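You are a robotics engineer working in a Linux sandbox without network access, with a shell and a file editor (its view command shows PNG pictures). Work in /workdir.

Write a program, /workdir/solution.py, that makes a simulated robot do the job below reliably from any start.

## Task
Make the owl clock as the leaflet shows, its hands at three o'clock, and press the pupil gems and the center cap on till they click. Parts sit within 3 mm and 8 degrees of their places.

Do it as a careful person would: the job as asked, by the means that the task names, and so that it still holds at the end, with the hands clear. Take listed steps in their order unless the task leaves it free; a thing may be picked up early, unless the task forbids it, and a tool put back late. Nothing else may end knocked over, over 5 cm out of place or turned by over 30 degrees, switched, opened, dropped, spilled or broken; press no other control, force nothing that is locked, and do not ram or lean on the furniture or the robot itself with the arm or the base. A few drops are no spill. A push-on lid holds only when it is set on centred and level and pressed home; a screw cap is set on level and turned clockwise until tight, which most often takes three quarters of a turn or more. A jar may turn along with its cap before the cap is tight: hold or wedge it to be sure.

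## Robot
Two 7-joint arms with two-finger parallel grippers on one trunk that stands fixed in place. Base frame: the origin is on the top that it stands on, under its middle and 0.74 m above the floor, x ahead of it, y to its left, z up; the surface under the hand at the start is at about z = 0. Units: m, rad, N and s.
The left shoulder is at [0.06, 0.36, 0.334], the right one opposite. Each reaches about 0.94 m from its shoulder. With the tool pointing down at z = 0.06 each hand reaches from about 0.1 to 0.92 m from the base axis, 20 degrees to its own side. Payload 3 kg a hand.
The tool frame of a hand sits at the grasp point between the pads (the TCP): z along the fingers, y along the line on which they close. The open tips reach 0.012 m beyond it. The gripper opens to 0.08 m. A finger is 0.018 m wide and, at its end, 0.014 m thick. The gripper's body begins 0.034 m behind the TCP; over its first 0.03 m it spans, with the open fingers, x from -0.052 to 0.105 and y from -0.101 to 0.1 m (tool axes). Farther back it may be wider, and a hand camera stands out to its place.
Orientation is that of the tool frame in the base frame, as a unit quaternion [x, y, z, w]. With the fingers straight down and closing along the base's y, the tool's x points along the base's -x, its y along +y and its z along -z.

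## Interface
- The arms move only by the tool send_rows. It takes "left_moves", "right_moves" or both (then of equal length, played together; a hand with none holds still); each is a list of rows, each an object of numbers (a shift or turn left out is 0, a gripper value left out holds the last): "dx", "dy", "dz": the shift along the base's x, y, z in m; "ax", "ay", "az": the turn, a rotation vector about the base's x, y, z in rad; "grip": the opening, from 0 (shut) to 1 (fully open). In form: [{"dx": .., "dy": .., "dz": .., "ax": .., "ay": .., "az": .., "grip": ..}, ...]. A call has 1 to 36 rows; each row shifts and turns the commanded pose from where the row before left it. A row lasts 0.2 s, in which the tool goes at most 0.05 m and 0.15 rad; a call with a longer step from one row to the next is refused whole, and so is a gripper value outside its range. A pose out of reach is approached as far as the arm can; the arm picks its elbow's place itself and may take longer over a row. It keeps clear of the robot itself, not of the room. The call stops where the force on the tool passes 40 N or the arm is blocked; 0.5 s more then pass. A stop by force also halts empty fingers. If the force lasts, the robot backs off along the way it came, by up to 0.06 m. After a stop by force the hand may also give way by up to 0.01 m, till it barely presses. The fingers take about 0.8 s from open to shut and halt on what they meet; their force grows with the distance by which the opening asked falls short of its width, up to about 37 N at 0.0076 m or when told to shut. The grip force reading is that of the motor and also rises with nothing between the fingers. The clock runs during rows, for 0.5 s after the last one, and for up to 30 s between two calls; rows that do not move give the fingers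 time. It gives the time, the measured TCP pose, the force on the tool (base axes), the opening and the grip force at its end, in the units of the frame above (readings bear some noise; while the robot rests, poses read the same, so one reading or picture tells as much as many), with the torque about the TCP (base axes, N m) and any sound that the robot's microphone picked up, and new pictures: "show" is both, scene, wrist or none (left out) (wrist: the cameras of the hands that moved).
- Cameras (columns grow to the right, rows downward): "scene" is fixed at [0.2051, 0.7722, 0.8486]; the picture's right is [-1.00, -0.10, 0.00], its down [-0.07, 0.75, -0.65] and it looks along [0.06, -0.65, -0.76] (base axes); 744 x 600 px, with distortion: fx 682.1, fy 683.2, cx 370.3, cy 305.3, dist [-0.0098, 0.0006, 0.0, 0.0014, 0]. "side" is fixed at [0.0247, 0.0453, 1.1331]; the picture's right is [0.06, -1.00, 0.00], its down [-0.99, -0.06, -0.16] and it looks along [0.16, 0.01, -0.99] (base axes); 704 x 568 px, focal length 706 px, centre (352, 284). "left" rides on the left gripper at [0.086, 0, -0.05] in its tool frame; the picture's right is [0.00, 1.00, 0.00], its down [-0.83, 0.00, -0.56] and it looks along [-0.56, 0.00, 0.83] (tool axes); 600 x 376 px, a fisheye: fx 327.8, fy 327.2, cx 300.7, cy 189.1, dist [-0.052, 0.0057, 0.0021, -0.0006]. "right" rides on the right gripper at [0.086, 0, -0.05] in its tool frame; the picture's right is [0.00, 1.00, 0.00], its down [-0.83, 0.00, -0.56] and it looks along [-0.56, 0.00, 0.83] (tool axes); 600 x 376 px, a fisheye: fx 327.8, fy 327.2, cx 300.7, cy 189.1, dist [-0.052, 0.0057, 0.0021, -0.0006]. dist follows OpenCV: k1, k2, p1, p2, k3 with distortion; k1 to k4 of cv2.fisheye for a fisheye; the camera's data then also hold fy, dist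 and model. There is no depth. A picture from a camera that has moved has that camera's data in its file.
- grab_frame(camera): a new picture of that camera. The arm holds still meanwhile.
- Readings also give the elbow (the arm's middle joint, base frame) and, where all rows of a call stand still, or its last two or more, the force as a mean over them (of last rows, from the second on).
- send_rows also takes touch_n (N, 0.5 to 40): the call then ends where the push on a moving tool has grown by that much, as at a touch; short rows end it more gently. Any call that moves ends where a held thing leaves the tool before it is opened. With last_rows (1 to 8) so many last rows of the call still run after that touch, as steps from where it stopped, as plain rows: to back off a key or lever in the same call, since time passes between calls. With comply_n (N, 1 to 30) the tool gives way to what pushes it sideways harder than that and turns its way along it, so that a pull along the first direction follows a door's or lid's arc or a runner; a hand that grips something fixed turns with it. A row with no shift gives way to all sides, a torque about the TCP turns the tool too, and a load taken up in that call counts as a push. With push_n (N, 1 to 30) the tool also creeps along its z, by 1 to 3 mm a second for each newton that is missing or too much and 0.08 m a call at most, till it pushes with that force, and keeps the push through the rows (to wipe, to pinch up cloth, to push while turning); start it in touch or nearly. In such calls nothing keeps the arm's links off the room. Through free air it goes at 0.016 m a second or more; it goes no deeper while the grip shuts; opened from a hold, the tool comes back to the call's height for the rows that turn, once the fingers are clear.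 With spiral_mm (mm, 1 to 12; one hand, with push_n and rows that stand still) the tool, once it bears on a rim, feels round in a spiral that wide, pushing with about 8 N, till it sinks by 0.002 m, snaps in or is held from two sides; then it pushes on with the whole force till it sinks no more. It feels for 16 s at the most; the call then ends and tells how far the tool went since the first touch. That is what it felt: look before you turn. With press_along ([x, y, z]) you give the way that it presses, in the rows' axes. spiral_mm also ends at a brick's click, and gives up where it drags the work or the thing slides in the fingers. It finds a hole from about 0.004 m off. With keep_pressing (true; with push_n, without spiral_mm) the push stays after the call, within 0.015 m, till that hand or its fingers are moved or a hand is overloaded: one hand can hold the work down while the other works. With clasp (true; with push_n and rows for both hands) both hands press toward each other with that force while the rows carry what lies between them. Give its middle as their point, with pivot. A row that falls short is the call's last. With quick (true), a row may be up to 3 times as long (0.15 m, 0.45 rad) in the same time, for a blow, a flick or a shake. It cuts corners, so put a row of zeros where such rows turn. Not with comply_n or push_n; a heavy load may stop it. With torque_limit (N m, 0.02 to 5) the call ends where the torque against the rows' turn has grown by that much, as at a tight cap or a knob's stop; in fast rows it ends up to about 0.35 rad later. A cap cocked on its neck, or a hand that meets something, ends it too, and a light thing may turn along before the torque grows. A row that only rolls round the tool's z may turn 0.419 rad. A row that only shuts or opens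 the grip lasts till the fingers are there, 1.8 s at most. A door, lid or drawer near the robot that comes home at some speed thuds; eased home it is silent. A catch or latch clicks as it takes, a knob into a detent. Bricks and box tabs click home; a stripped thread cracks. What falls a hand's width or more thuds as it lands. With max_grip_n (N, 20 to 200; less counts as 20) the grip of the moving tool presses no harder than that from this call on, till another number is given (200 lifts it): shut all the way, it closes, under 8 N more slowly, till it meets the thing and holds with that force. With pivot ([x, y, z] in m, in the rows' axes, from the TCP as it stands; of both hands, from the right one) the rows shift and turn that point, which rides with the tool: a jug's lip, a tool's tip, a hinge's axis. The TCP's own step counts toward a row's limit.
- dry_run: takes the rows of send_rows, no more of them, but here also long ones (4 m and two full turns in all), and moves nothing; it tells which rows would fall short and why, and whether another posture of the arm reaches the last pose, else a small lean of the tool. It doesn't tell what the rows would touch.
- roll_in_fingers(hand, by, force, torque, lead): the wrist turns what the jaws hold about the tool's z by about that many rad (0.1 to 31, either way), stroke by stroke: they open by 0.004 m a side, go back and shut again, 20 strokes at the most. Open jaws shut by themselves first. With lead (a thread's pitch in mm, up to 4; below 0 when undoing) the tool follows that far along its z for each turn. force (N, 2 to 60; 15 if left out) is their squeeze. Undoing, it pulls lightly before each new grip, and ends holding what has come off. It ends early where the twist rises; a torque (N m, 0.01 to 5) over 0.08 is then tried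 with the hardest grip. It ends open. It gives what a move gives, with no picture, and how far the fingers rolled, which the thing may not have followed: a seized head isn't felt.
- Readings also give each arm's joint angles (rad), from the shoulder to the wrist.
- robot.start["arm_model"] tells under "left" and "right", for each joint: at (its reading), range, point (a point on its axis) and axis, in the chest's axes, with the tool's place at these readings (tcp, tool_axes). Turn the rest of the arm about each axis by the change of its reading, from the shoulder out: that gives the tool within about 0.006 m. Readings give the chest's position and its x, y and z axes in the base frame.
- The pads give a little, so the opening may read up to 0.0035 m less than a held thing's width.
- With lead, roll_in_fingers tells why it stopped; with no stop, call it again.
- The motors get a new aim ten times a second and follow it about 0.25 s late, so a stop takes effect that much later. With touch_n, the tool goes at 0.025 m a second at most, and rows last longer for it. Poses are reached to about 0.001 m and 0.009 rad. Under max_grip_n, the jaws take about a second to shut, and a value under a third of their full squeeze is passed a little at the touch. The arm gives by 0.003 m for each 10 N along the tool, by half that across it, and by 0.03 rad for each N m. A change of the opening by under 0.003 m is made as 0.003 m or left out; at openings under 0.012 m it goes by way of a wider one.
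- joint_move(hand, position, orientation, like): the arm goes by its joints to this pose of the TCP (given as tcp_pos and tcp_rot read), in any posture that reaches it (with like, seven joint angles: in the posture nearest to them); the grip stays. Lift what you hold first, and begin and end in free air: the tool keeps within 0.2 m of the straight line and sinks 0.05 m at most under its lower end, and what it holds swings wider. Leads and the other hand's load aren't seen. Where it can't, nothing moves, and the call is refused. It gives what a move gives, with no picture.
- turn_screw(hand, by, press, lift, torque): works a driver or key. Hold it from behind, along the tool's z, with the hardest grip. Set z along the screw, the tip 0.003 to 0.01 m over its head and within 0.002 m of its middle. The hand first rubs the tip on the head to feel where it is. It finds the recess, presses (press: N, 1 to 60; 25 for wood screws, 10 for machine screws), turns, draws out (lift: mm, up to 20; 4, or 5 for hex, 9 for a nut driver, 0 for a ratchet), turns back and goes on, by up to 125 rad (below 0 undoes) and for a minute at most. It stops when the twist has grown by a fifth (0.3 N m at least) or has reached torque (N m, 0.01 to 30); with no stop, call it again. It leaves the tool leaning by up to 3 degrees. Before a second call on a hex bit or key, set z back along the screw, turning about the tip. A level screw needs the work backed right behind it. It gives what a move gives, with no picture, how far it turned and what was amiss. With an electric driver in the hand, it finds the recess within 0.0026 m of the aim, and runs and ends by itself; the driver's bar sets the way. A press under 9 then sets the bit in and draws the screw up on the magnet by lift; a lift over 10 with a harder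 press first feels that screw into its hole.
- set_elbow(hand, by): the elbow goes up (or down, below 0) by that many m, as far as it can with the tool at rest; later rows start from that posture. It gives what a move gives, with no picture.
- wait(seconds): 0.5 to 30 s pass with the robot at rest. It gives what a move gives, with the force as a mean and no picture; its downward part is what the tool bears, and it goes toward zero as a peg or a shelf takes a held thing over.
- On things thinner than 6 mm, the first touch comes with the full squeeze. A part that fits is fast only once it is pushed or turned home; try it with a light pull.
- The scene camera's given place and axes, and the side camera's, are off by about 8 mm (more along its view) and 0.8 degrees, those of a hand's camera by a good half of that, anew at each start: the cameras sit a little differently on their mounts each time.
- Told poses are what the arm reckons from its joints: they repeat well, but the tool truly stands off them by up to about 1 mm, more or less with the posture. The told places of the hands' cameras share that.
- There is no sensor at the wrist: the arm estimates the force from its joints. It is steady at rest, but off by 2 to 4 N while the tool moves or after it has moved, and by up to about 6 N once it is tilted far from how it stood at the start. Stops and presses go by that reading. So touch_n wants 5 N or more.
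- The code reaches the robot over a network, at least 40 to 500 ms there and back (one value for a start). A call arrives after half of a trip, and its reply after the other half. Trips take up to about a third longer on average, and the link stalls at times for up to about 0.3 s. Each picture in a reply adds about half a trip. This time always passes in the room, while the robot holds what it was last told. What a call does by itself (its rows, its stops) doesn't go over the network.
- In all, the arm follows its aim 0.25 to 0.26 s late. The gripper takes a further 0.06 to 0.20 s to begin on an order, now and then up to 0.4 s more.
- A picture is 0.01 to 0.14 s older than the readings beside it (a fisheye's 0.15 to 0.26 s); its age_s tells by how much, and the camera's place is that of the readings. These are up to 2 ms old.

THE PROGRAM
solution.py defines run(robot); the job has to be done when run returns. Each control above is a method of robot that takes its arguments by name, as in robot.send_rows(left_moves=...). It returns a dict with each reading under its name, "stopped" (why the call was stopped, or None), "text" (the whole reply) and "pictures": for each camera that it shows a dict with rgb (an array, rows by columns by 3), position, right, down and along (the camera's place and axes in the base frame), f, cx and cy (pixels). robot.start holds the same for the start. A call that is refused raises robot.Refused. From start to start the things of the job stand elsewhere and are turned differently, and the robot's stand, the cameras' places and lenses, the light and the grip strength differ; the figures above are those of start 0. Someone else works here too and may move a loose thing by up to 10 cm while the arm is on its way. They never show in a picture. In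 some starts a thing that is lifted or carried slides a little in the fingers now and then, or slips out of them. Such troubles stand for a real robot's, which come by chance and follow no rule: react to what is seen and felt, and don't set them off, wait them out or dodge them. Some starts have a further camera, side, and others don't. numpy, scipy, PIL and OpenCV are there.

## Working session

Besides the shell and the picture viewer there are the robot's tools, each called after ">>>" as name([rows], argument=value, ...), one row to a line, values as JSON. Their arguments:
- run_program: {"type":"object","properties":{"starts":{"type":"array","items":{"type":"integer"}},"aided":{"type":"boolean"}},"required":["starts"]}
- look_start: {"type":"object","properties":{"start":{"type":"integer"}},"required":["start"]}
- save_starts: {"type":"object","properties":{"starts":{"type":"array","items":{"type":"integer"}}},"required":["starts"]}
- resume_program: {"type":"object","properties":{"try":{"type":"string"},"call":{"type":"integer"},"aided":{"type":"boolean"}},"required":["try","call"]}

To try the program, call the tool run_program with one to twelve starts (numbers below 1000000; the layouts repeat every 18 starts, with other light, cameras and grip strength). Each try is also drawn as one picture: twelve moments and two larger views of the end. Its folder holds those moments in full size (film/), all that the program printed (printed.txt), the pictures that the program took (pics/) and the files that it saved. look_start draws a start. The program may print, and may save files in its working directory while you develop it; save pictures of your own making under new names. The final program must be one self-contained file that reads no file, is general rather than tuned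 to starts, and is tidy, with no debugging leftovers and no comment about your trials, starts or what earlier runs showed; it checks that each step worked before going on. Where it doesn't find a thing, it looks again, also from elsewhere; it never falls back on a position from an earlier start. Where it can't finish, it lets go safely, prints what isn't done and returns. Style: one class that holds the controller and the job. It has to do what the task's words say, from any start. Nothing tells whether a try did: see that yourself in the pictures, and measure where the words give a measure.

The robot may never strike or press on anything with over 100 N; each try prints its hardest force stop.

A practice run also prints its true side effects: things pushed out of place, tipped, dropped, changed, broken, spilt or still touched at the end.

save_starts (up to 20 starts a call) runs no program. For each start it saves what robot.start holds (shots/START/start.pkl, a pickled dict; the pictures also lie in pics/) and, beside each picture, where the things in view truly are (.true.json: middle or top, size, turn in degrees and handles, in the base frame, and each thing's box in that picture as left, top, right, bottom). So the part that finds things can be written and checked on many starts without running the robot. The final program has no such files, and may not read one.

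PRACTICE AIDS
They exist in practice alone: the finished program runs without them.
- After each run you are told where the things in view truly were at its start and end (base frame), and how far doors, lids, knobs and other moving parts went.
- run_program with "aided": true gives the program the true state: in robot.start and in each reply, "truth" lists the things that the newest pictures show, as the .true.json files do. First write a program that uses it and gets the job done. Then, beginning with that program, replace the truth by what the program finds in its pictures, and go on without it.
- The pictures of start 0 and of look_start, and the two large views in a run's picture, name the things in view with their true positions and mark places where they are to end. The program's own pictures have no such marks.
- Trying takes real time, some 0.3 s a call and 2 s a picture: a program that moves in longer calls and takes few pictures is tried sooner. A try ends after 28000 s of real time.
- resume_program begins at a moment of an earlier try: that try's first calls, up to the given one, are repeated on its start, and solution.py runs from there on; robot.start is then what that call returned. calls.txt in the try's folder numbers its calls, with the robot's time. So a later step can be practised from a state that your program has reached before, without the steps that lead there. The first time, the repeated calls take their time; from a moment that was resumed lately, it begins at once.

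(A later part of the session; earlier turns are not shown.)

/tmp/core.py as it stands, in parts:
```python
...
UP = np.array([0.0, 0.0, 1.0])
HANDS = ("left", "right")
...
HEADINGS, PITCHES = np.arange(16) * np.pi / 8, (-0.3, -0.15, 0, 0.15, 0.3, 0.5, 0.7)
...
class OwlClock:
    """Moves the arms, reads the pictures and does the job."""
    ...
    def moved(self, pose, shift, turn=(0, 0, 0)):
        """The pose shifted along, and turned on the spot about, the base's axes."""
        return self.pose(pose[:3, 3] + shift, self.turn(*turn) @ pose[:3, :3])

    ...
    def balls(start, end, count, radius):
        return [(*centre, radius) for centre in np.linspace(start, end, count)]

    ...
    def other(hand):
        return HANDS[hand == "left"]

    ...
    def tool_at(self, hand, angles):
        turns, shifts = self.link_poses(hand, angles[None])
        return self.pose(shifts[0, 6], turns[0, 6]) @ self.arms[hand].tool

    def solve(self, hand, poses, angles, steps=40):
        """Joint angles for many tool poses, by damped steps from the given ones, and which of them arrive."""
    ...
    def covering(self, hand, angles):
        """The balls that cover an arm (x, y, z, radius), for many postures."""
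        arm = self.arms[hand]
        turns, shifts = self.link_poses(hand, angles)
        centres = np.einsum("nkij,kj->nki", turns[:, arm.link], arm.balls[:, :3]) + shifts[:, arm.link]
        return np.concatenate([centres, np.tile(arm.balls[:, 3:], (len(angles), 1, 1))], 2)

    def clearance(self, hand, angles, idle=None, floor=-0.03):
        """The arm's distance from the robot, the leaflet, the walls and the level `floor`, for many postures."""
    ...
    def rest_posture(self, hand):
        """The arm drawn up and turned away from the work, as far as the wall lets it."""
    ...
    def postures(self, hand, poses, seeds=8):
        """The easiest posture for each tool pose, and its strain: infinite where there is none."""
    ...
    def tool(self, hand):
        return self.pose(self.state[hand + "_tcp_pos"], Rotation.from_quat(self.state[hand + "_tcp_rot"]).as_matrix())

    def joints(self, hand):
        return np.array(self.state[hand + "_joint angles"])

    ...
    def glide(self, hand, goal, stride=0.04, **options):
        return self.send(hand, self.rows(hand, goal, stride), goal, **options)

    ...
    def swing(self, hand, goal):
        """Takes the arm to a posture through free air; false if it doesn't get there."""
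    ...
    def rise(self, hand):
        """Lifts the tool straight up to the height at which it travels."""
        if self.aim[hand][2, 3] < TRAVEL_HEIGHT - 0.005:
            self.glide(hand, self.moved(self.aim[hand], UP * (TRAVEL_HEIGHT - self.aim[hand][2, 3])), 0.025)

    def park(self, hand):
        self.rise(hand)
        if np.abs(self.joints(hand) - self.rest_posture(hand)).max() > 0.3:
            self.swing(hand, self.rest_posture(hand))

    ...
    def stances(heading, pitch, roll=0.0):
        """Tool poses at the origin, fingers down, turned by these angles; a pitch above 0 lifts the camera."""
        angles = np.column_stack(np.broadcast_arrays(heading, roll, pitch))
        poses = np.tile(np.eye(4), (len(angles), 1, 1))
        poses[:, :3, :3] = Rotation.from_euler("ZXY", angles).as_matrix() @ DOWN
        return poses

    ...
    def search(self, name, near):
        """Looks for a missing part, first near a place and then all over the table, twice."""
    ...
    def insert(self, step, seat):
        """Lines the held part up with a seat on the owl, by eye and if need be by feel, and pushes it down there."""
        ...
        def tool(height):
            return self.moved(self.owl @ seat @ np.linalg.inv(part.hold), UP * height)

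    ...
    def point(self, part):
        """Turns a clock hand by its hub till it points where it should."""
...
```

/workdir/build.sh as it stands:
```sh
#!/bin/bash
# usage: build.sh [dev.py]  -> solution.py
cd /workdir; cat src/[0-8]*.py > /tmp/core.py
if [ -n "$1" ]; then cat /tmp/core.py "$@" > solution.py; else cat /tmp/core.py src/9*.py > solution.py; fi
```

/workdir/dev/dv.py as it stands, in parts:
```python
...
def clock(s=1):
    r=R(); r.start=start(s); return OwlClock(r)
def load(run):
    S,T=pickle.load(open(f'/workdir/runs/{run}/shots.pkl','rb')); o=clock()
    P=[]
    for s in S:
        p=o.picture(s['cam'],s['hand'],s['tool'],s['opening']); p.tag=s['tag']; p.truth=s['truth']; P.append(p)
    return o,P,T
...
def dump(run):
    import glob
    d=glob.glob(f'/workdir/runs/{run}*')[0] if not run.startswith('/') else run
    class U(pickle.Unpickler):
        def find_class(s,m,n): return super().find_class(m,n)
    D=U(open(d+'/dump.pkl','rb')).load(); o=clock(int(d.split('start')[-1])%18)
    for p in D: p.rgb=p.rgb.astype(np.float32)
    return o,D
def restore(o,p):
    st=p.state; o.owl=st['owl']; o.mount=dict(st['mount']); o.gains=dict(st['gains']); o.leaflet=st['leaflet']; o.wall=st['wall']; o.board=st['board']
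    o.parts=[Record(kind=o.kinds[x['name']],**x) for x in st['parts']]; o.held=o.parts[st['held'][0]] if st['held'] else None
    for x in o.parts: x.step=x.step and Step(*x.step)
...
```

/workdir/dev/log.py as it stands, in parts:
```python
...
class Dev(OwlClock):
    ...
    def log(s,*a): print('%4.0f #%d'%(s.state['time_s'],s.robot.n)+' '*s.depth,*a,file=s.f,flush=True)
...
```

View /tmp/v/a.png

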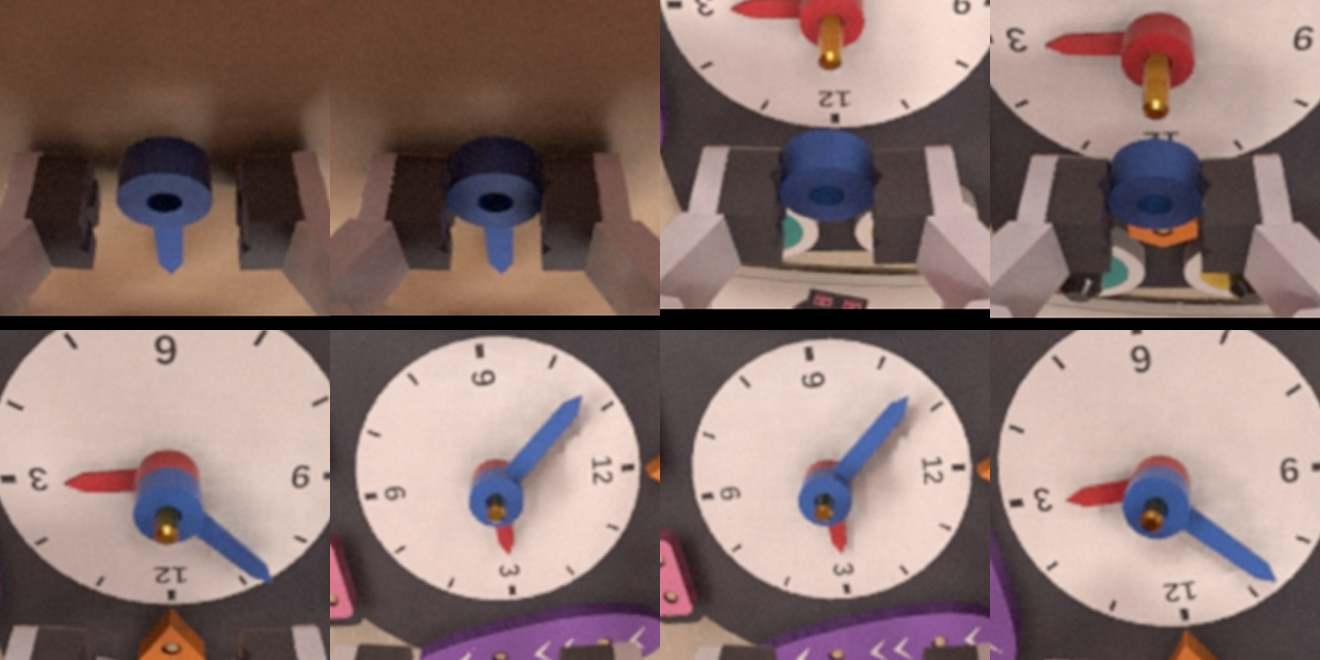

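```bash
cd /workdir && cat > dev/t_fell.py <<'EOF'
import sys,re,glob; sys.path.insert(0,'/workdir/dev')
from dv import *
o=clock(6)
for f in sorted(glob.glob('/workdir/runs/%s/log.txt'%sys.argv[1])):
  for l in open(f):
    m=re.search(r'FELL (\w+) (\[.*?\]) (\[.*?\]) room',l)
    if not m: continue
    hand=m[1]; q=np.array(eval(m[2])); q2=np.array(eval(m[3])); p=o.other(hand); arm=o.arms[hand]
    B=o.covering(hand,q[None])[0]; C=o.covering(p,q2[None])[0]
    mast=np.array(o.balls((0, 0, 0.025), (0, 0, 0.025), 1, 0.05) + o.balls((0.05, 0, 0.088), (-0.08, 0, 0.088), 5, 0.028)+ o.balls((0, 0, 0.12), (-0.13, 0, 0.83), 16, 0.026))
    out=[]
    for n,X,sel in (('mast',mast,arm.link>0),('pbase',o.arms[p].base,arm.link>0),('parm',C,arm.link>0),('obase',arm.base,arm.link>=4),('own',B[arm.link<=2],arm.link>=5)):
        G=np.linalg.norm(B[:,None,:3]-X[:,:3],axis=2)-B[:,None,3]-X[:,3]; G[~sel]=9
        i,j=np.unravel_index(G.argmin(),G.shape); out.append((G.min(),'%s%d-b%d(l%d):%.0f'%(n,j,i,arm.link[i],G.min()*1e3)))
    print(f.split('/')[-2][4:],hand[0],[x[1] for x in sorted(out)[:3]],(o.tool_at(hand,q)[:3,3]*1e3).round())
EOF
python dev/t_fell.py '012*'; grep -c REFUSED runs/012*/log.txt
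```

```text
start10 r ['mast1-b29(l6):216', 'obase3-b12(l4):242', 'own2-b18(l5):253'] [396. -55. 100.]
start10 l ['mast1-b29(l6):118', 'parm2-b16(l5):223', 'obase3-b12(l4):240'] [290. -22. 111.]
start11 r ['mast16-b9(l2):213', 'obase3-b12(l4):271', 'parm0-b18(l5):273'] [399.  14.  98.]
start11 r ['mast1-b29(l6):220', 'obase3-b12(l4):245', 'own2-b18(l5):257'] [400. -53.  99.]
start12 r ['parm0-b19(l5):74', 'pbase1-b26(l6):86', 'mast9-b18(l5):110'] [213. 209.  95.]
start12 l ['own0-b16(l5):140', 'obase3-b16(l5):162', 'mast1-b29(l6):241'] [397. 144. 102.]
start12 r ['parm0-b19(l5):117', 'pbase1-b26(l6):138', 'mast15-b9(l2):149'] [288. 177. 106.]
start15 r ['mast15-b9(l2):186', 'parm0-b18(l5):198', 'pbase3-b18(l5):252'] [396. 114.  97.]
start15 r ['mast15-b9(l2):202', 'parm0-b18(l5):246', 'own8-b17(l5):285'] [397.  48.  96.]
start15 l ['own0-b16(l5):150', 'mast1-b29(l6):155', 'obase3-b17(l5):161'] [287.  83. 109.]
start17 r ['mast15-b9(l2):199', 'parm0-b18(l5):204', 'pbase3-b18(l5):257'] [397. 114.  98.]
start17 r ['mast15-b9(l2):205', 'parm0-b18(l5):248', 'own8-b17(l5):285'] [398.  48.  98.]
start6 l ['mast1-b29(l6):216', 'obase3-b12(l4):260', 'parm2-b16(l5):277'] [401.  13. 101.]
start6 l ['mast1-b29(l6):217', 'obase3-b12(l4):260', 'parm2-b16(l5):278'] [400.  16. 104.]
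start6 r ['mast1-b29(l6):219', 'obase3-b12(l4):245', 'own2-b18(l5):257'] [399. -53.  98.]
start6 l ['pbase2-b29(l6):26', 'parm2-b29(l6):41', 'mast1-b26(l6):124'] [ 114. -240.  114.]
start6 l ['pbase1-b22(l6):36', 'parm2-b16(l5):42', 'mast1-b26(l6):119'] [ 108. -233.  116.]
start6 l ['pbase2-b26(l6):19', 'parm2-b18(l5):40', 'mast9-b19(l5):81'] [ 143. -236.  130.]
start6 l ['pbase2-b29(l6):30', 'parm2-b16(l5):39', 'mast1-b26(l6):122'] [ 116. -236.  113.]
start6 l ['pbase1-b22(l6):34', 'parm2-b16(l5):40', 'mast1-b26(l6):113'] [ 100. -229.  117.]
start6 l ['pbase2-b29(l6):32', 'parm2-b16(l5):41', 'mast1-b26(l6):123'] [ 117. -239.  112.]
start6 l ['pbase1-b26(l6):47', 'parm2-b18(l5):75', 'mast9-b19(l5):79'] [ 168. -198.  106.]
start6 l ['parm2-b16(l5):40', 'pbase2-b29(l6):40', 'mast1-b26(l6):120'] [ 109. -232.  121.]
start6 l ['pbase2-b29(l6):29', 'parm2-b29(l6):33', 'mast1-b26(l6):129'] [ 121. -240.  124.]
start6 l ['pbase2-b29(l6):37', 'parm2-b16(l5):39', 'mast1-b26(l6):118'] [ 112. -234.  117.]
start6 l ['pbase2-b29(l6):31', 'parm2-b28(l6):41', 'mast1-b26(l6):118'] [ 104. -233.  117.]
start6 l ['pbase2-b29(l6):31', 'parm2-b16(l5):41', 'mast1-b26(l6):116'] [ 104. -232.  116.]
start6 l ['parm2-b29(l6):39', 'pbase2-b29(l6):39', 'mast1-b26(l6):127'] [ 116. -237.  123.]
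start6 l ['parm2-b16(l5):40', 'pbase2-b29(l6):40', 'mast1-b26(l6):127'] [ 115. -237.  123.]
start8 l ['mast1-b29(l6):214', 'obase3-b12(l4):260', 'parm2-b16(l5):280'] [399.  14.  93.]
start8 r ['mast1-b29(l6):220', 'obase3-b12(l4):245', 'own2-b18(l5):256'] [399. -54.  99.]
start8 l ['pbase1-b22(l6):37', 'parm2-b16(l5):38', 'mast10-b16(l5):152'] [ 156. -228.  115.]
start8 l ['mast1-b29(l6):123', 'parm2-b22(l6):226', 'obase3-b12(l4):239'] [291. -20. 106.]
start9 r ['mast9-b18(l5):80', 'parm0-b19(l5):134', 'pbase1-b26(l6):138'] [211. 109.  93.]
start9 r ['pbase1-b29(l6):28', 'parm0-b19(l5):80', 'mast9-b18(l5):94'] [135. 204.  78.]
start9 r ['mast15-b9(l2):189', 'parm0-b18(l5):204', 'pbase3-b18(l5):255'] [400. 112.  77.]
start9 r ['mast15-b9(l2):175', 'parm0-b18(l5):186', 'pbase3-b18(l5):237'] [381. 125.  98.]
start9 r ['mast15-b9(l2):206', 'parm0-b18(l5):239', 'own9-b18(l5):284'] [391.  63.  97.]
runs/012_start10/log.txt:0
runs/012_start11/log.txt:0
runs/012_start12/log.txt:3
runs/012_start15/log.txt:7
runs/012_start17/log.txt:0
runs/012_start6/log.txt:45
runs/012_start8/log.txt:3
runs/012_start9/log.txt:0
```

```bash
cd /workdir && cat > /tmp/t.py <<'EOF'
import sys; sys.path.insert(0,'/workdir/dev')
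from dv import *
o,D=dump('012_start6'); restore(o,D[-8]); print(o.wall,o.rest_posture('right'))
x=np.array([0.096,-0.24,0.016])
P=[-0.45,-0.3,-0.15,0,0.3,0.5,0.7,0.9]
for hand in HANDS:
  for j1 in ([-0.4,0.3] if hand=='left' else [-1.2]):
    idle=o.rest_posture(o.other(hand)); idle[0]=j1
    print(hand,j1)
    for pitch in P:
        poses=o.stances(HEADINGS,pitch); poses[:,:3,3]=x; n=40
        PP=np.repeat(poses,n,0); arm=o.arms[hand]
        st=o.random.uniform(*arm.range.T,(len(PP),7)); st[:,1]=0.4; st[:,3]=2.2; st[:,0]*=0.5
        q,ok=o.solve(hand,PP,st,60)
        c=np.where(ok,o.clearance(hand,q,idle),-1).reshape(16,n).max(1)
        print('%5.2f'%pitch,' '.join('%3.0f'%(v*1e3) if v>0 else '  .' for v in c))
EOF
python /tmp/t.py
```

```text
-0.7300905683844331 [-0.4  -0.6   0.    2.6   0.    1.14 -1.57]
left -0.4
-0.45   .   .   .   .   .   .   .   .   .  12  36  36  36  14   .   .
-0.30   .   .   .   .   .   .   .   .   .   6  30  44  35   8   .   .
-0.15   .   .   .   .   .   .   .   .   .   .  23  26  26   1   .   .
 0.00   .   .   .   .   .   .   .   .   .   .   5   5   5   .   .   .
 0.30   .   6   .   .   .   .   .   .   .   .   .   .   .   .   .   .
 0.50   .  14   0   .   .   8   .   .   .   .   .   .   .   .   .   .
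 0.70   .  21  17  12  14  21   .   .   .   .   .   .   .   .   .   .
 0.90   .  27  35  34  22  14   .   .   .   .   .   .   .   .   .   .
left 0.3
-0.45   .   .   .   .   .   .   .   .   .  12  36  36  36  14   .   .
-0.30   .   .   .   .   .   .   .   .   .   6  30  44  35   8   .   .
-0.15   .   .   .   .   .   .   .   .   .   .  23  35  26   1   .   .
 0.00   .   .   .   .   .   .   .   .   .   .  12  12  12   .   .   .
 0.30   .   6   .   .   .   .   .   .   .   .   .   .   .   .   .   .
 0.50   .  14   0   .   .   8   .   .   .   .   .   .   .   .   .   .
 0.70   .  21  17  12  14  21   .   .   .   .   .   .   .   .   .   .
 0.90   .  27  35  34  22  14   .   .   .   .   .   .   .   .   .   .
right -1.2
-0.45   .   .   .   .   .   .   .   .   .  12  36  36  24   4   .   .
-0.30   .   .   .   .   .   .   .   .   .   6  30  44  35   8   .   .
-0.15   .   .   .   .   .   .   .   .   .   .  23  35  26   1   .   .
 0.00   .   .   .   .   .   .   .   .   .   .  12  12  12   .   .   .
 0.30   .   6   .   .   .   .   .   .   .   .   .   .   .   .   .   .
 0.50   .  14   0   .   .   .   .   .   .   .   .   .   .   .   .   .
 0.70   .  19  17  12  14  21   .   .   .   .   .   .   .   .   .   .
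 0.90   .  27  35  34  22  14   .   .   .   .   .   .   .   .   .   .
```

```bash
cd /workdir && python - <<'EOF'
import pickle,collections,re
O=pickle.load(open('runs/004_start5/oracle.pkl','rb'))
print(type(O),len(O)); 
x=O[0] if isinstance(O,list) else None
print([type(v) for v in x] if isinstance(x,(tuple,list)) else x)
T=[ [v for v in (x if not isinstance(x,dict) else x.values()) if isinstance(v,str)][0] for x in O]
C=collections.Counter(re.sub(r'[-\d.]+','#',t) for t in T)
for t,n in C.most_common(8): print(n,t[:420])
EOF
grep -h FELL runs/012_start6/log.txt | tail -1 | cut -c1-100; sed -n 1,60p base.py | head -70
```

```text
<class 'tuple'> 2
None
1107 #735    FELL left [0.684, 0.576, 0.721, 2.122, 0.555, 0.504, 1.082] [-0.407, -0.6, 0.007, 2.599
import numpy as np, pickle, time
from scipy.spatial.transform import Rotation as Rot
DOWN=Rot.from_quat([0,1,0,0]).as_matrix()
def rz(a): return Rot.from_rotvec([0,0,a]).as_matrix()
CAMP=np.array([0.086,0,-0.05]); CAMD=np.array([-0.5622,0,0.8269])
class B:
    def __init__(s,robot):
        s.r=robot; s.st=robot.start; s.shots=[]
    def pose(s,h): return np.array(s.st[h+'_tcp_pos']),Rot.from_quat(s.st[h+'_tcp_rot']).as_matrix()
    def rows(s,h,p,R=None,grip=None,v=0.045,w=0.14):
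        p0,R0=s.pose(h); R=R0 if R is None else R
        d=np.array(p)-p0; a=Rot.from_matrix(R@R0.T).as_rotvec()
        n=int(max(1,np.ceil(np.linalg.norm(d)/v),np.ceil(np.linalg.norm(a)/w)))
        row=dict(zip(['dx','dy','dz','ax','ay','az'],map(float,np.r_[d,a]/n)))
        if grip is not None: row['grip']=grip
        return [row]*n
    def go(s,h,p,R=None,grip=None,v=0.045,w=0.14,**k):
        s.st=s.r.send_rows(**{h+'_moves':s.rows(h,p,R,grip,v,w)},**k)
        p1,R1=s.pose(h)
        print(h,'go',np.round(p,4),'err',np.round((p1-p)*1e3,1),'rot',None if R is None else np.round(Rot.from_matrix(R1@R.T).as_rotvec(),3),s.st['stopped'],s.st[h+'_ft_force'],s.st[h+'_joint angles'],s.st['time_s'])
        return s.st
    def shot(s,h,tag=''):
        r=s.r.grab_frame(camera=h)
        c=r['pictures'][h]
        s.shots.append(dict(cam=c,hand=h,tag=tag,tcp=s.pose(h) if h in('left','right') else None,truth=r.get('truth'),text=r['text']))
        return c
    def lookat(s,h,P,dist,yaw,pitch):
        R=rz(yaw)@Rot.from_rotvec([0,pitch,0]).as_matrix()@DOWN
        s.go(h,np.array(P)-R@CAMD*dist-R@CAMP,R)
    def dump(s): pickle.dump(s.shots,open('shots.pkl','wb'))Traceback (most recent call last):
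  File "<stdin>", line 6, in <module>
IndexError: list index out of range
```

```bash
cd /workdir && python - <<'EOF'
import pickle,collections,re
O=pickle.load(open('runs/004_start5/oracle.pkl','rb'))
for part in O:
    if isinstance(part,list) and len(part)>100:
        T=[[v for v in x if isinstance(v,str)][0] for x in part]
        C=collections.Counter(re.sub(r'[-\d.]+','#',t) for t in T)
        for t,n in C.most_common(8): print(n,t[:420])
EOF
```

```text
224 every row is in reach
105 right hand would fall short: row # (row #: the arm would meet the robot's body; short by # m and # rad; no clear posture reaches the last pose from here; it does with the tool turned by [#, #, #] rad about the base axes)
56 right hand would fall short: row # (row #: the arm would meet the robot's body; short by # m and # rad; no clear posture reaches the last pose from here)
45 right hand would fall short: row # (row #: the arm would meet the robot's body; short by # m and # rad; another posture of the arm reaches the last pose)
24 right hand would fall short: row # (row #: joint # at its end (# is at the shoulder); short by # m and # rad; no clear posture reaches the last pose from here)
20 right hand would fall short: row # (row #: joint # at its end (# is at the shoulder); short by # m and # rad; no clear posture reaches the last pose from here; it does with the tool turned by [#, #, #] rad about the base axes)
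9 right hand would fall short: row # (row #: joint # at its end (# is at the shoulder); short by # m and # rad; another posture of the arm reaches the last pose)
6 right hand would fall short: row # (row #: joint #, # at its end (# is at the shoulder); short by # m and # rad; no clear posture reaches the last pose from here; it does with the tool turned by [#, #, #] rad about the base axes)
```

```bash
cd /workdir && cat > dev/margin.py <<'EOF'
import pickle
def run(robot):
    o=OwlClock(robot); o.wall=-0.73; o.leaflet=(-0.25,0.25)
    seed=int(abs(o.tool('left')[0,3])*1e5); R=np.random.default_rng(seed); out=[]
    for hand in HANDS: o.park(hand)
    for hand,target,count in (('left','right',45),('right','right',25),('right','left',30),('left','left',10),('left','mast',15)):
        p=o.other(hand); idle=o.rest_posture(p)
        o.park(p); o.active=hand; got=0
        for _ in range(count*12):
            if got>=count: break
            if target!=hand and target!='mast' and got%15==0 and got:
                idle[0]=R.uniform(-1.2,0.2); o.swing(p,idle)
            c=np.array([0,0,0.]) if target=='mast' else o.arms[target].point[0]*[1,1,0]
            b=R.uniform(0.3,1.9)*(1 if target=='right' else -1) if target!='mast' else R.uniform(-1.4,1.4)
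            u=np.array([np.cos(b),np.sin(b),0]); z=R.uniform(0.04,0.13)
            pose=o.stances(R.uniform(-np.pi,np.pi),R.choice([-0.35,-0.3,-0.15,0,0.3,0.5,0.7,0.9]))[0]
            rs=np.arange(0.30,0.0,-0.02); poses=np.array([o.moved(pose,c+u*r+UP*z) for r in rs])
            q,cost=o.postures(hand,poses); room=o.clearance(hand,q); good=np.flatnonzero(np.isfinite(cost)&(room>0.05))
            if not len(good): continue
            k=good[-1]
            hi=o.moved(poses[k],UP*(max(0.12-z,0))); qh,ok=o.solve(hand,hi[None],q[k][None])
            if not ok[0] or not o.swing(hand,qh[0]) or not o.glide(hand,poses[k]): o.rise(hand); continue
            if not o.glide(hand,o.moved(poses[k],-u*0.09),0.01):
                out.append((hand,target,o.joints(hand),o.joints(p),o.state['text'][-330:],o.state['stopped'])); got+=1
            o.glide(hand,poses[k]); o.rise(hand)
            pickle.dump(out,open('margin.pkl','wb'))
    print(len(out),out[0][4])
EOF
./build.sh dev/margin.py
```

```text
(no output)
```

>>> run_program(starts=[3,6], aided=true)

```text
start 3: the program ran to its end; ended at 1558 s after 932 calls; force stops 1, the hardest at 40 N; side effects: none; picture: runs/013_start3/film.png
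truly, at the start (base frame, m): owl clock body middle [0.325, -0.02, 0.036], turned -90.0 degrees; owl wing middle [0.288, 0.295, 0.014], turned 133.0 degrees; yellow eye disc middle [0.395, -0.177, 0.014], turned -85.0 degrees; owl foot middle [0.166, -0.074, 0.014], turned -21.0 degrees; owl wing middle [0.422, -0.324, 0.014], turned -171.0 degrees; teal eye disc middle [0.442, 0.173, 0.014], turned 99.0 degrees; owl foot middle [0.261, 0.211, 0.014], turned 134.0 degrees; owl beak middle [0.319, -0.171, 0.014], turned -70.0 degrees; hour hand middle [0.223, -0.14, 0.014], turned -108.0 degrees; minute hand middle [0.245, -0.309, 0.014], turned -13.0 degrees; pupil gem middle [0.29, 0.121, 0.016], turned -76.0 degrees; pupil gem middle [0.31, 0.18, 0.016], turned -90.0 degrees; center cap middle [0.375, -0.234, 0.016], turned 45.0 degrees; owl clock leaflet middle [0.599, 0.059, 0.133], turned -90.0 degrees; beige project board middle [0.325, -0.02, 0.005], turned -90.0 degrees
truly, at the end (base frame, m): owl clock body middle [0.324, -0.023, 0.036], turned -87.0 degrees; owl wing middle [0.288, 0.295, 0.014], turned 133.0 degrees; yellow eye disc middle [0.395, -0.177, 0.014], turned -85.0 degrees; owl foot middle [0.166, -0.074, 0.014], turned -21.0 degrees; owl wing middle [0.422, -0.324, 0.014], turned -171.0 degrees; teal eye disc middle [0.442, 0.173, 0.014], turned 99.0 degrees; owl foot middle [0.261, 0.211, 0.014], turned 134.0 degrees; owl beak middle [0.319, -0.171, 0.014], turned -70.0 degrees; hour hand middle [0.223, -0.14, 0.014], turned -108.0 degrees; minute hand middle [0.245, -0.309, 0.014], turned -13.0 degrees; pupil gem middle [0.29, 0.121, 0.016], turned -76.0 degrees; pupil gem middle [0.31, 0.18, 0.016], turned -90.0 degrees; center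 cap middle [0.375, -0.234, 0.016], turned 45.0 degrees; beige project board middle [0.325, -0.02, 0.005], turned -90.0 degrees
125 2, -0.01]
right_opening: 0.0799
right_grasp_force: 0.0
right_joint angles: [-0.412, -0.599, 0.009, 2.597, 0.007, 1.143, -1.574]
right_elbow: [-0.0397, -0.3152, 0.6419]
left joints allow a turn about the tool's z of: [1.047, -1.222]
chest position: [0.0, 0.0, 0.3341]
chest axes: [[1.0, 0.0, 0.0], [0.0, 1.0, 0.0], [0.0, 0.0, 1.0]]

start 6: the program ran to its end; ended at 1765 s after 943 calls; force stops 9, the hardest at 42 N; side effects: none; picture: runs/013_start6/film.png
truly, at the start (base frame, m): owl clock body middle [0.325, -0.02, 0.036], turned -90.0 degrees; owl wing middle [0.337, 0.29, 0.014], turned 0.0 degrees; yellow eye disc middle [0.435, -0.222, 0.014], turned -13.0 degrees; owl foot middle [0.247, 0.315, 0.012], turned -162.0 degrees; owl wing middle [0.416, -0.35, 0.014], turned -26.0 degrees; teal eye disc middle [0.405, 0.186, 0.014], turned 83.0 degrees; owl foot middle [0.174, 0.247, 0.014], turned 30.0 degrees; owl beak middle [0.319, -0.171, 0.014], turned -70.0 degrees; hour hand middle [0.127, -0.138, 0.005], turned -124.0 degrees; minute hand middle [0.08, -0.247, 0.005], turned 117.0 degrees; pupil gem middle [0.305, 0.099, 0.016], turned -19.0 degrees; pupil gem middle [0.274, 0.159, 0.016], turned 126.0 degrees; center cap middle [0.336, -0.233, 0.016], turned -49.0 degrees; owl clock leaflet middle [0.595, -0.02, 0.133], turned -90.0 degrees
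truly, at the end (base frame, m): owl clock body middle [0.289, -0.124, 0.035], turned -77.0 degrees; owl wing middle [0.337, 0.29, 0.014], turned 0.0 degrees; yellow eye disc middle [0.435, -0.222, 0.014], turned -13.0 degrees; owl foot middle [0.247, 0.315, 0.011], turned -162.0 degrees; owl wing middle [0.416, -0.35, 0.014], turned -26.0 degrees; teal eye disc middle [0.405, 0.186, 0.014], turned 83.0 degrees; owl foot middle [0.174, 0.247, 0.014], turned 30.0 degrees; owl beak middle [0.319, -0.171, 0.014], turned -70.0 degrees; hour hand middle [0.127, -0.138, 0.005], turned -124.0 degrees; minute hand middle [0.08, -0.247, 0.005], turned 117.0 degrees; pupil gem middle [0.305, 0.099, 0.016], turned -19.0 degrees; pupil gem middle [0.274, 0.159, 0.016], turned 126.0 degrees; center cap middle [0.336, -0.233, 0.016], turned -49.0 degrees; beige project board middle [0.325, -0.02, 0.005], turned -90.0 degrees
125 .05, -0.06]
right_opening: 0.08
right_grasp_force: 0.1
right_joint angles: [-0.41, -0.6, 0.012, 2.601, 0.003, 1.14, -1.574]
right_elbow: [-0.0409, -0.3151, 0.6409]
left joints allow a turn about the tool's z of: [1.396, 0.0]
chest position: [-0.0003, 0.0001, 0.3342]
chest axes: [[1.0, 0.0, 0.0], [0.0, 1.0, 0.0], [0.0, 0.0, 1.0]]
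```

```bash
cd /workdir; cat > dev/t_margin.py <<'EOF'
import sys,re,glob,collections; sys.path.insert(0,'/workdir/dev')
from dv import *
o=clock(6)
S=[x for f in glob.glob('/workdir/runs/013*/margin.pkl') for x in pickle.load(open(f,'rb')) if not x[5]]
mast=np.array(o.balls((0, 0, 0.025), (0, 0, 0.025), 1, 0.05) + o.balls((0.05, 0, 0.088), (-0.08, 0, 0.088), 5, 0.028)+ o.balls((0, 0, 0.12), (-0.13, 0, 0.83), 16, 0.026))
G=collections.defaultdict(list)
for hand,target,q,q2,text,_ in S:
    p=o.other(hand); arm=o.arms[hand]
    if (np.minimum(q-arm.range[:,0],arm.range[:,1]-q)<0.06).any(): G['limit'].append(0); continue
    B=o.covering(hand,q[None])[0]; C=o.covering(p,q2[None])[0]; out=[]
    for n,X,sel in (('mast',mast,arm.link>0),('pbase',o.arms[p].base,arm.link>0),('parm',C,arm.link>0),('obase',arm.base,arm.link>=4),('own',B[arm.link<=2],arm.link>=5)):
        D=np.linalg.norm(B[:,None,:3]-X[:,:3],axis=2)-B[:,None,3]-X[:,3]; D[~sel]=9
        i,j=np.unravel_index(D.argmin(),D.shape); out.append((D.min(),n,j,i))
    d,n,j,i=min(out); G[n,int(i)].append('%d:%.0f'%(j,d*1e3))
for k in sorted(G,key=str): print(k,*sorted(G[k]) if k!='limit' else [len(G[k])])
print(list(enumerate(o.arms['left'].link.tolist())))
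EOF
python dev/t_margin.py
```

```text
('mast', 10) 15:19
('mast', 16) 10:-2 10:-6
('mast', 17) 10:-12
('mast', 18) 9:-19 9:6
('mast', 19) 8:-20 9:-18
('mast', 23) 1:-15 1:-19
('mast', 24) 1:6 1:9
('mast', 25) 1:25
('mast', 26) 1:-19 6:-9 7:-10 7:-10 7:-10 7:-11 7:-11 7:-11 7:4
('mast', 29) 1:20 7:-18 7:-18 7:-20 8:-17 8:-24
('mast', 9) 14:23
('obase', 22) 1:36 1:40 1:40 1:44
('obase', 26) 1:41 1:42
('obase', 29) 1:25 1:31 1:37
('own', 16) 2:39 2:49
('own', 18) 0:43
('own', 19) 0:17 0:25 0:31 0:35 2:16 2:18 2:19 2:21 2:21 2:22 2:24
('parm', 16) 2:18 2:25 2:26 2:28 2:30 2:31 2:32 2:32 2:32 2:33 2:34 2:34 2:35 2:37 2:45
('parm', 18) 0:16 0:26 0:27 0:28 0:33 0:37 0:39 0:40 0:50 2:39
('parm', 19) 0:10 0:13 0:13 0:13 0:14 0:15 0:16 0:16 0:19 0:19 0:20 0:21 0:21 0:21 0:22 0:22 0:23 0:24 0:27 0:29 0:37 0:41 0:42 0:47 22:48 2:12 2:15 2:16 2:17 2:17 2:18 2:19 2:19 2:19 2:20 2:20 2:20 2:22 2:22 2:23 2:24 2:24 2:25 2:25 2:27 2:28 2:28 2:28 2:28 2:28 2:29 2:29 2:30 2:31 2:34 2:34 2:35 2:35 2:38 2:40 2:40 2:40 2:41 2:44
('parm', 29) 2:37 2:56
('pbase', 19) 2:8
('pbase', 22) 0:40 0:42 0:44 0:49 0:51 1:35 1:36 1:40 1:40 1:41 1:42 1:42 1:43 1:43 1:44 1:44 1:45 1:59 4:47
('pbase', 26) 0:38 0:42 0:43 0:43 0:44 0:46 0:47 0:53 1:37 1:40 1:40 1:41 1:41 1:44 1:44 1:46 1:46 1:47 1:48 1:51 2:13 2:45
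('pbase', 29) 1:-1 1:16 1:29 1:30 1:35 1:6 1:7 2:-14 2:15 2:24 2:29 2:4 2:9
limit 52
[(0, 0), (1, 0), (2, 0), (3, 2), (4, 2), (5, 2), (6, 2), (7, 2), (8, 2), (9, 2), (10, 4), (11, 4), (12, 4), (13, 4), (14, 4), (15, 4), (16, 5), (17, 5), (18, 5), (19, 5), (20, 6), (21, 6), (22, 6), (23, 6), (24, 6), (25, 6), (26, 6), (27, 6), (28, 6), (29, 6)]
```

```bash
cd /workdir && cat > dev/t_margin2.py <<'EOF'
import sys,re,glob,collections; sys.path.insert(0,'/workdir/dev')
from dv import *
from scipy.optimize import least_squares
o=clock(6)
S=[x[:4] for f in glob.glob('/workdir/runs/013*/margin.pkl') for x in pickle.load(open(f,'rb')) if not x[5] and x[1]!='mast']
S=[s for s in S if not (np.minimum(s[2]-o.arms[s[0]].range[:,0],o.arms[s[0]].range[:,1]-s[2])<0.06).any()]
for h in HANDS: print(h,o.arms[h].axis[:2],o.arms[h].rest[:2])
# wrist/hand balls in the frame of the target's link 1 (origin shoulder, y along joint 2 axis)
rows=[]
for hand,target,q,q2 in S:
    B=o.covering(hand,q[None])[0]; qt=q if target==hand else q2
    T=o.covering(target,qt[None])[0]; y=(T[2,:3]-T[0,:3])/0.13; z=UP; x=np.cross(y,z)
    L=np.c_[(B[:,:3]-T[1,:3])@np.array([x,y,z]).T,B[:,3]]
    rows.append((hand,target,L,qt))
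pickle.dump(rows,open('/tmp/rows.pkl','wb'))
def model(p,L,side):
    r=L[:,3].copy(); r[16:19]+=p[0]; r[19]+=p[1]; r[20:22]+=p[2]; r[22:27]+=p[3]
    O=np.array([[0,-p[4],0,p[5]],[0,p[6],0,p[7]],[0,0,0,0.06],[0,-p[8],-0.07,p[9]],[0,p[10],-0.07,p[11]],[0,0,-0.14,p[12]],[0,0,-0.2,p[13]],[0,0,-0.27,p[14]]])
    return (np.linalg.norm(L[13:27,None,:3]-O[:,:3],axis=2)-r[13:27,None]-O[:,3]).min()
p0=np.array([0,0,0,0.,.065,.07,.065,.07,.02,.06,.02,.06,.07,.08,.08])
def res(p): return np.r_[[(model(p,L,t)-0.015)*1e3 for h,t,L,q in rows],(p-p0)*150]
r=least_squares(res,p0,loss='soft_l1',f_scale=3); print(r.x*1e3); e=res(r.x)[:len(rows)]; print(np.percentile(e,[0,5,25,50,75,95,100]))
EOF
python dev/t_margin2.py
```

```text
left [[ 0.   0.  -1. ]
 [ 0.1  1.   0. ]] [ 0.1  -0.17]
right [[ 0.    0.    1.  ]
 [-0.12  0.99  0.  ]] [0.12 0.13]
[ 8.29 -3.73 -4.06  7.41 57.25 74.33 67.   67.65 19.31 58.36 20.   60.   66.27 81.58 89.71]
[-19.34  -7.32  -2.85  -0.72   3.93  17.94  53.74]
```

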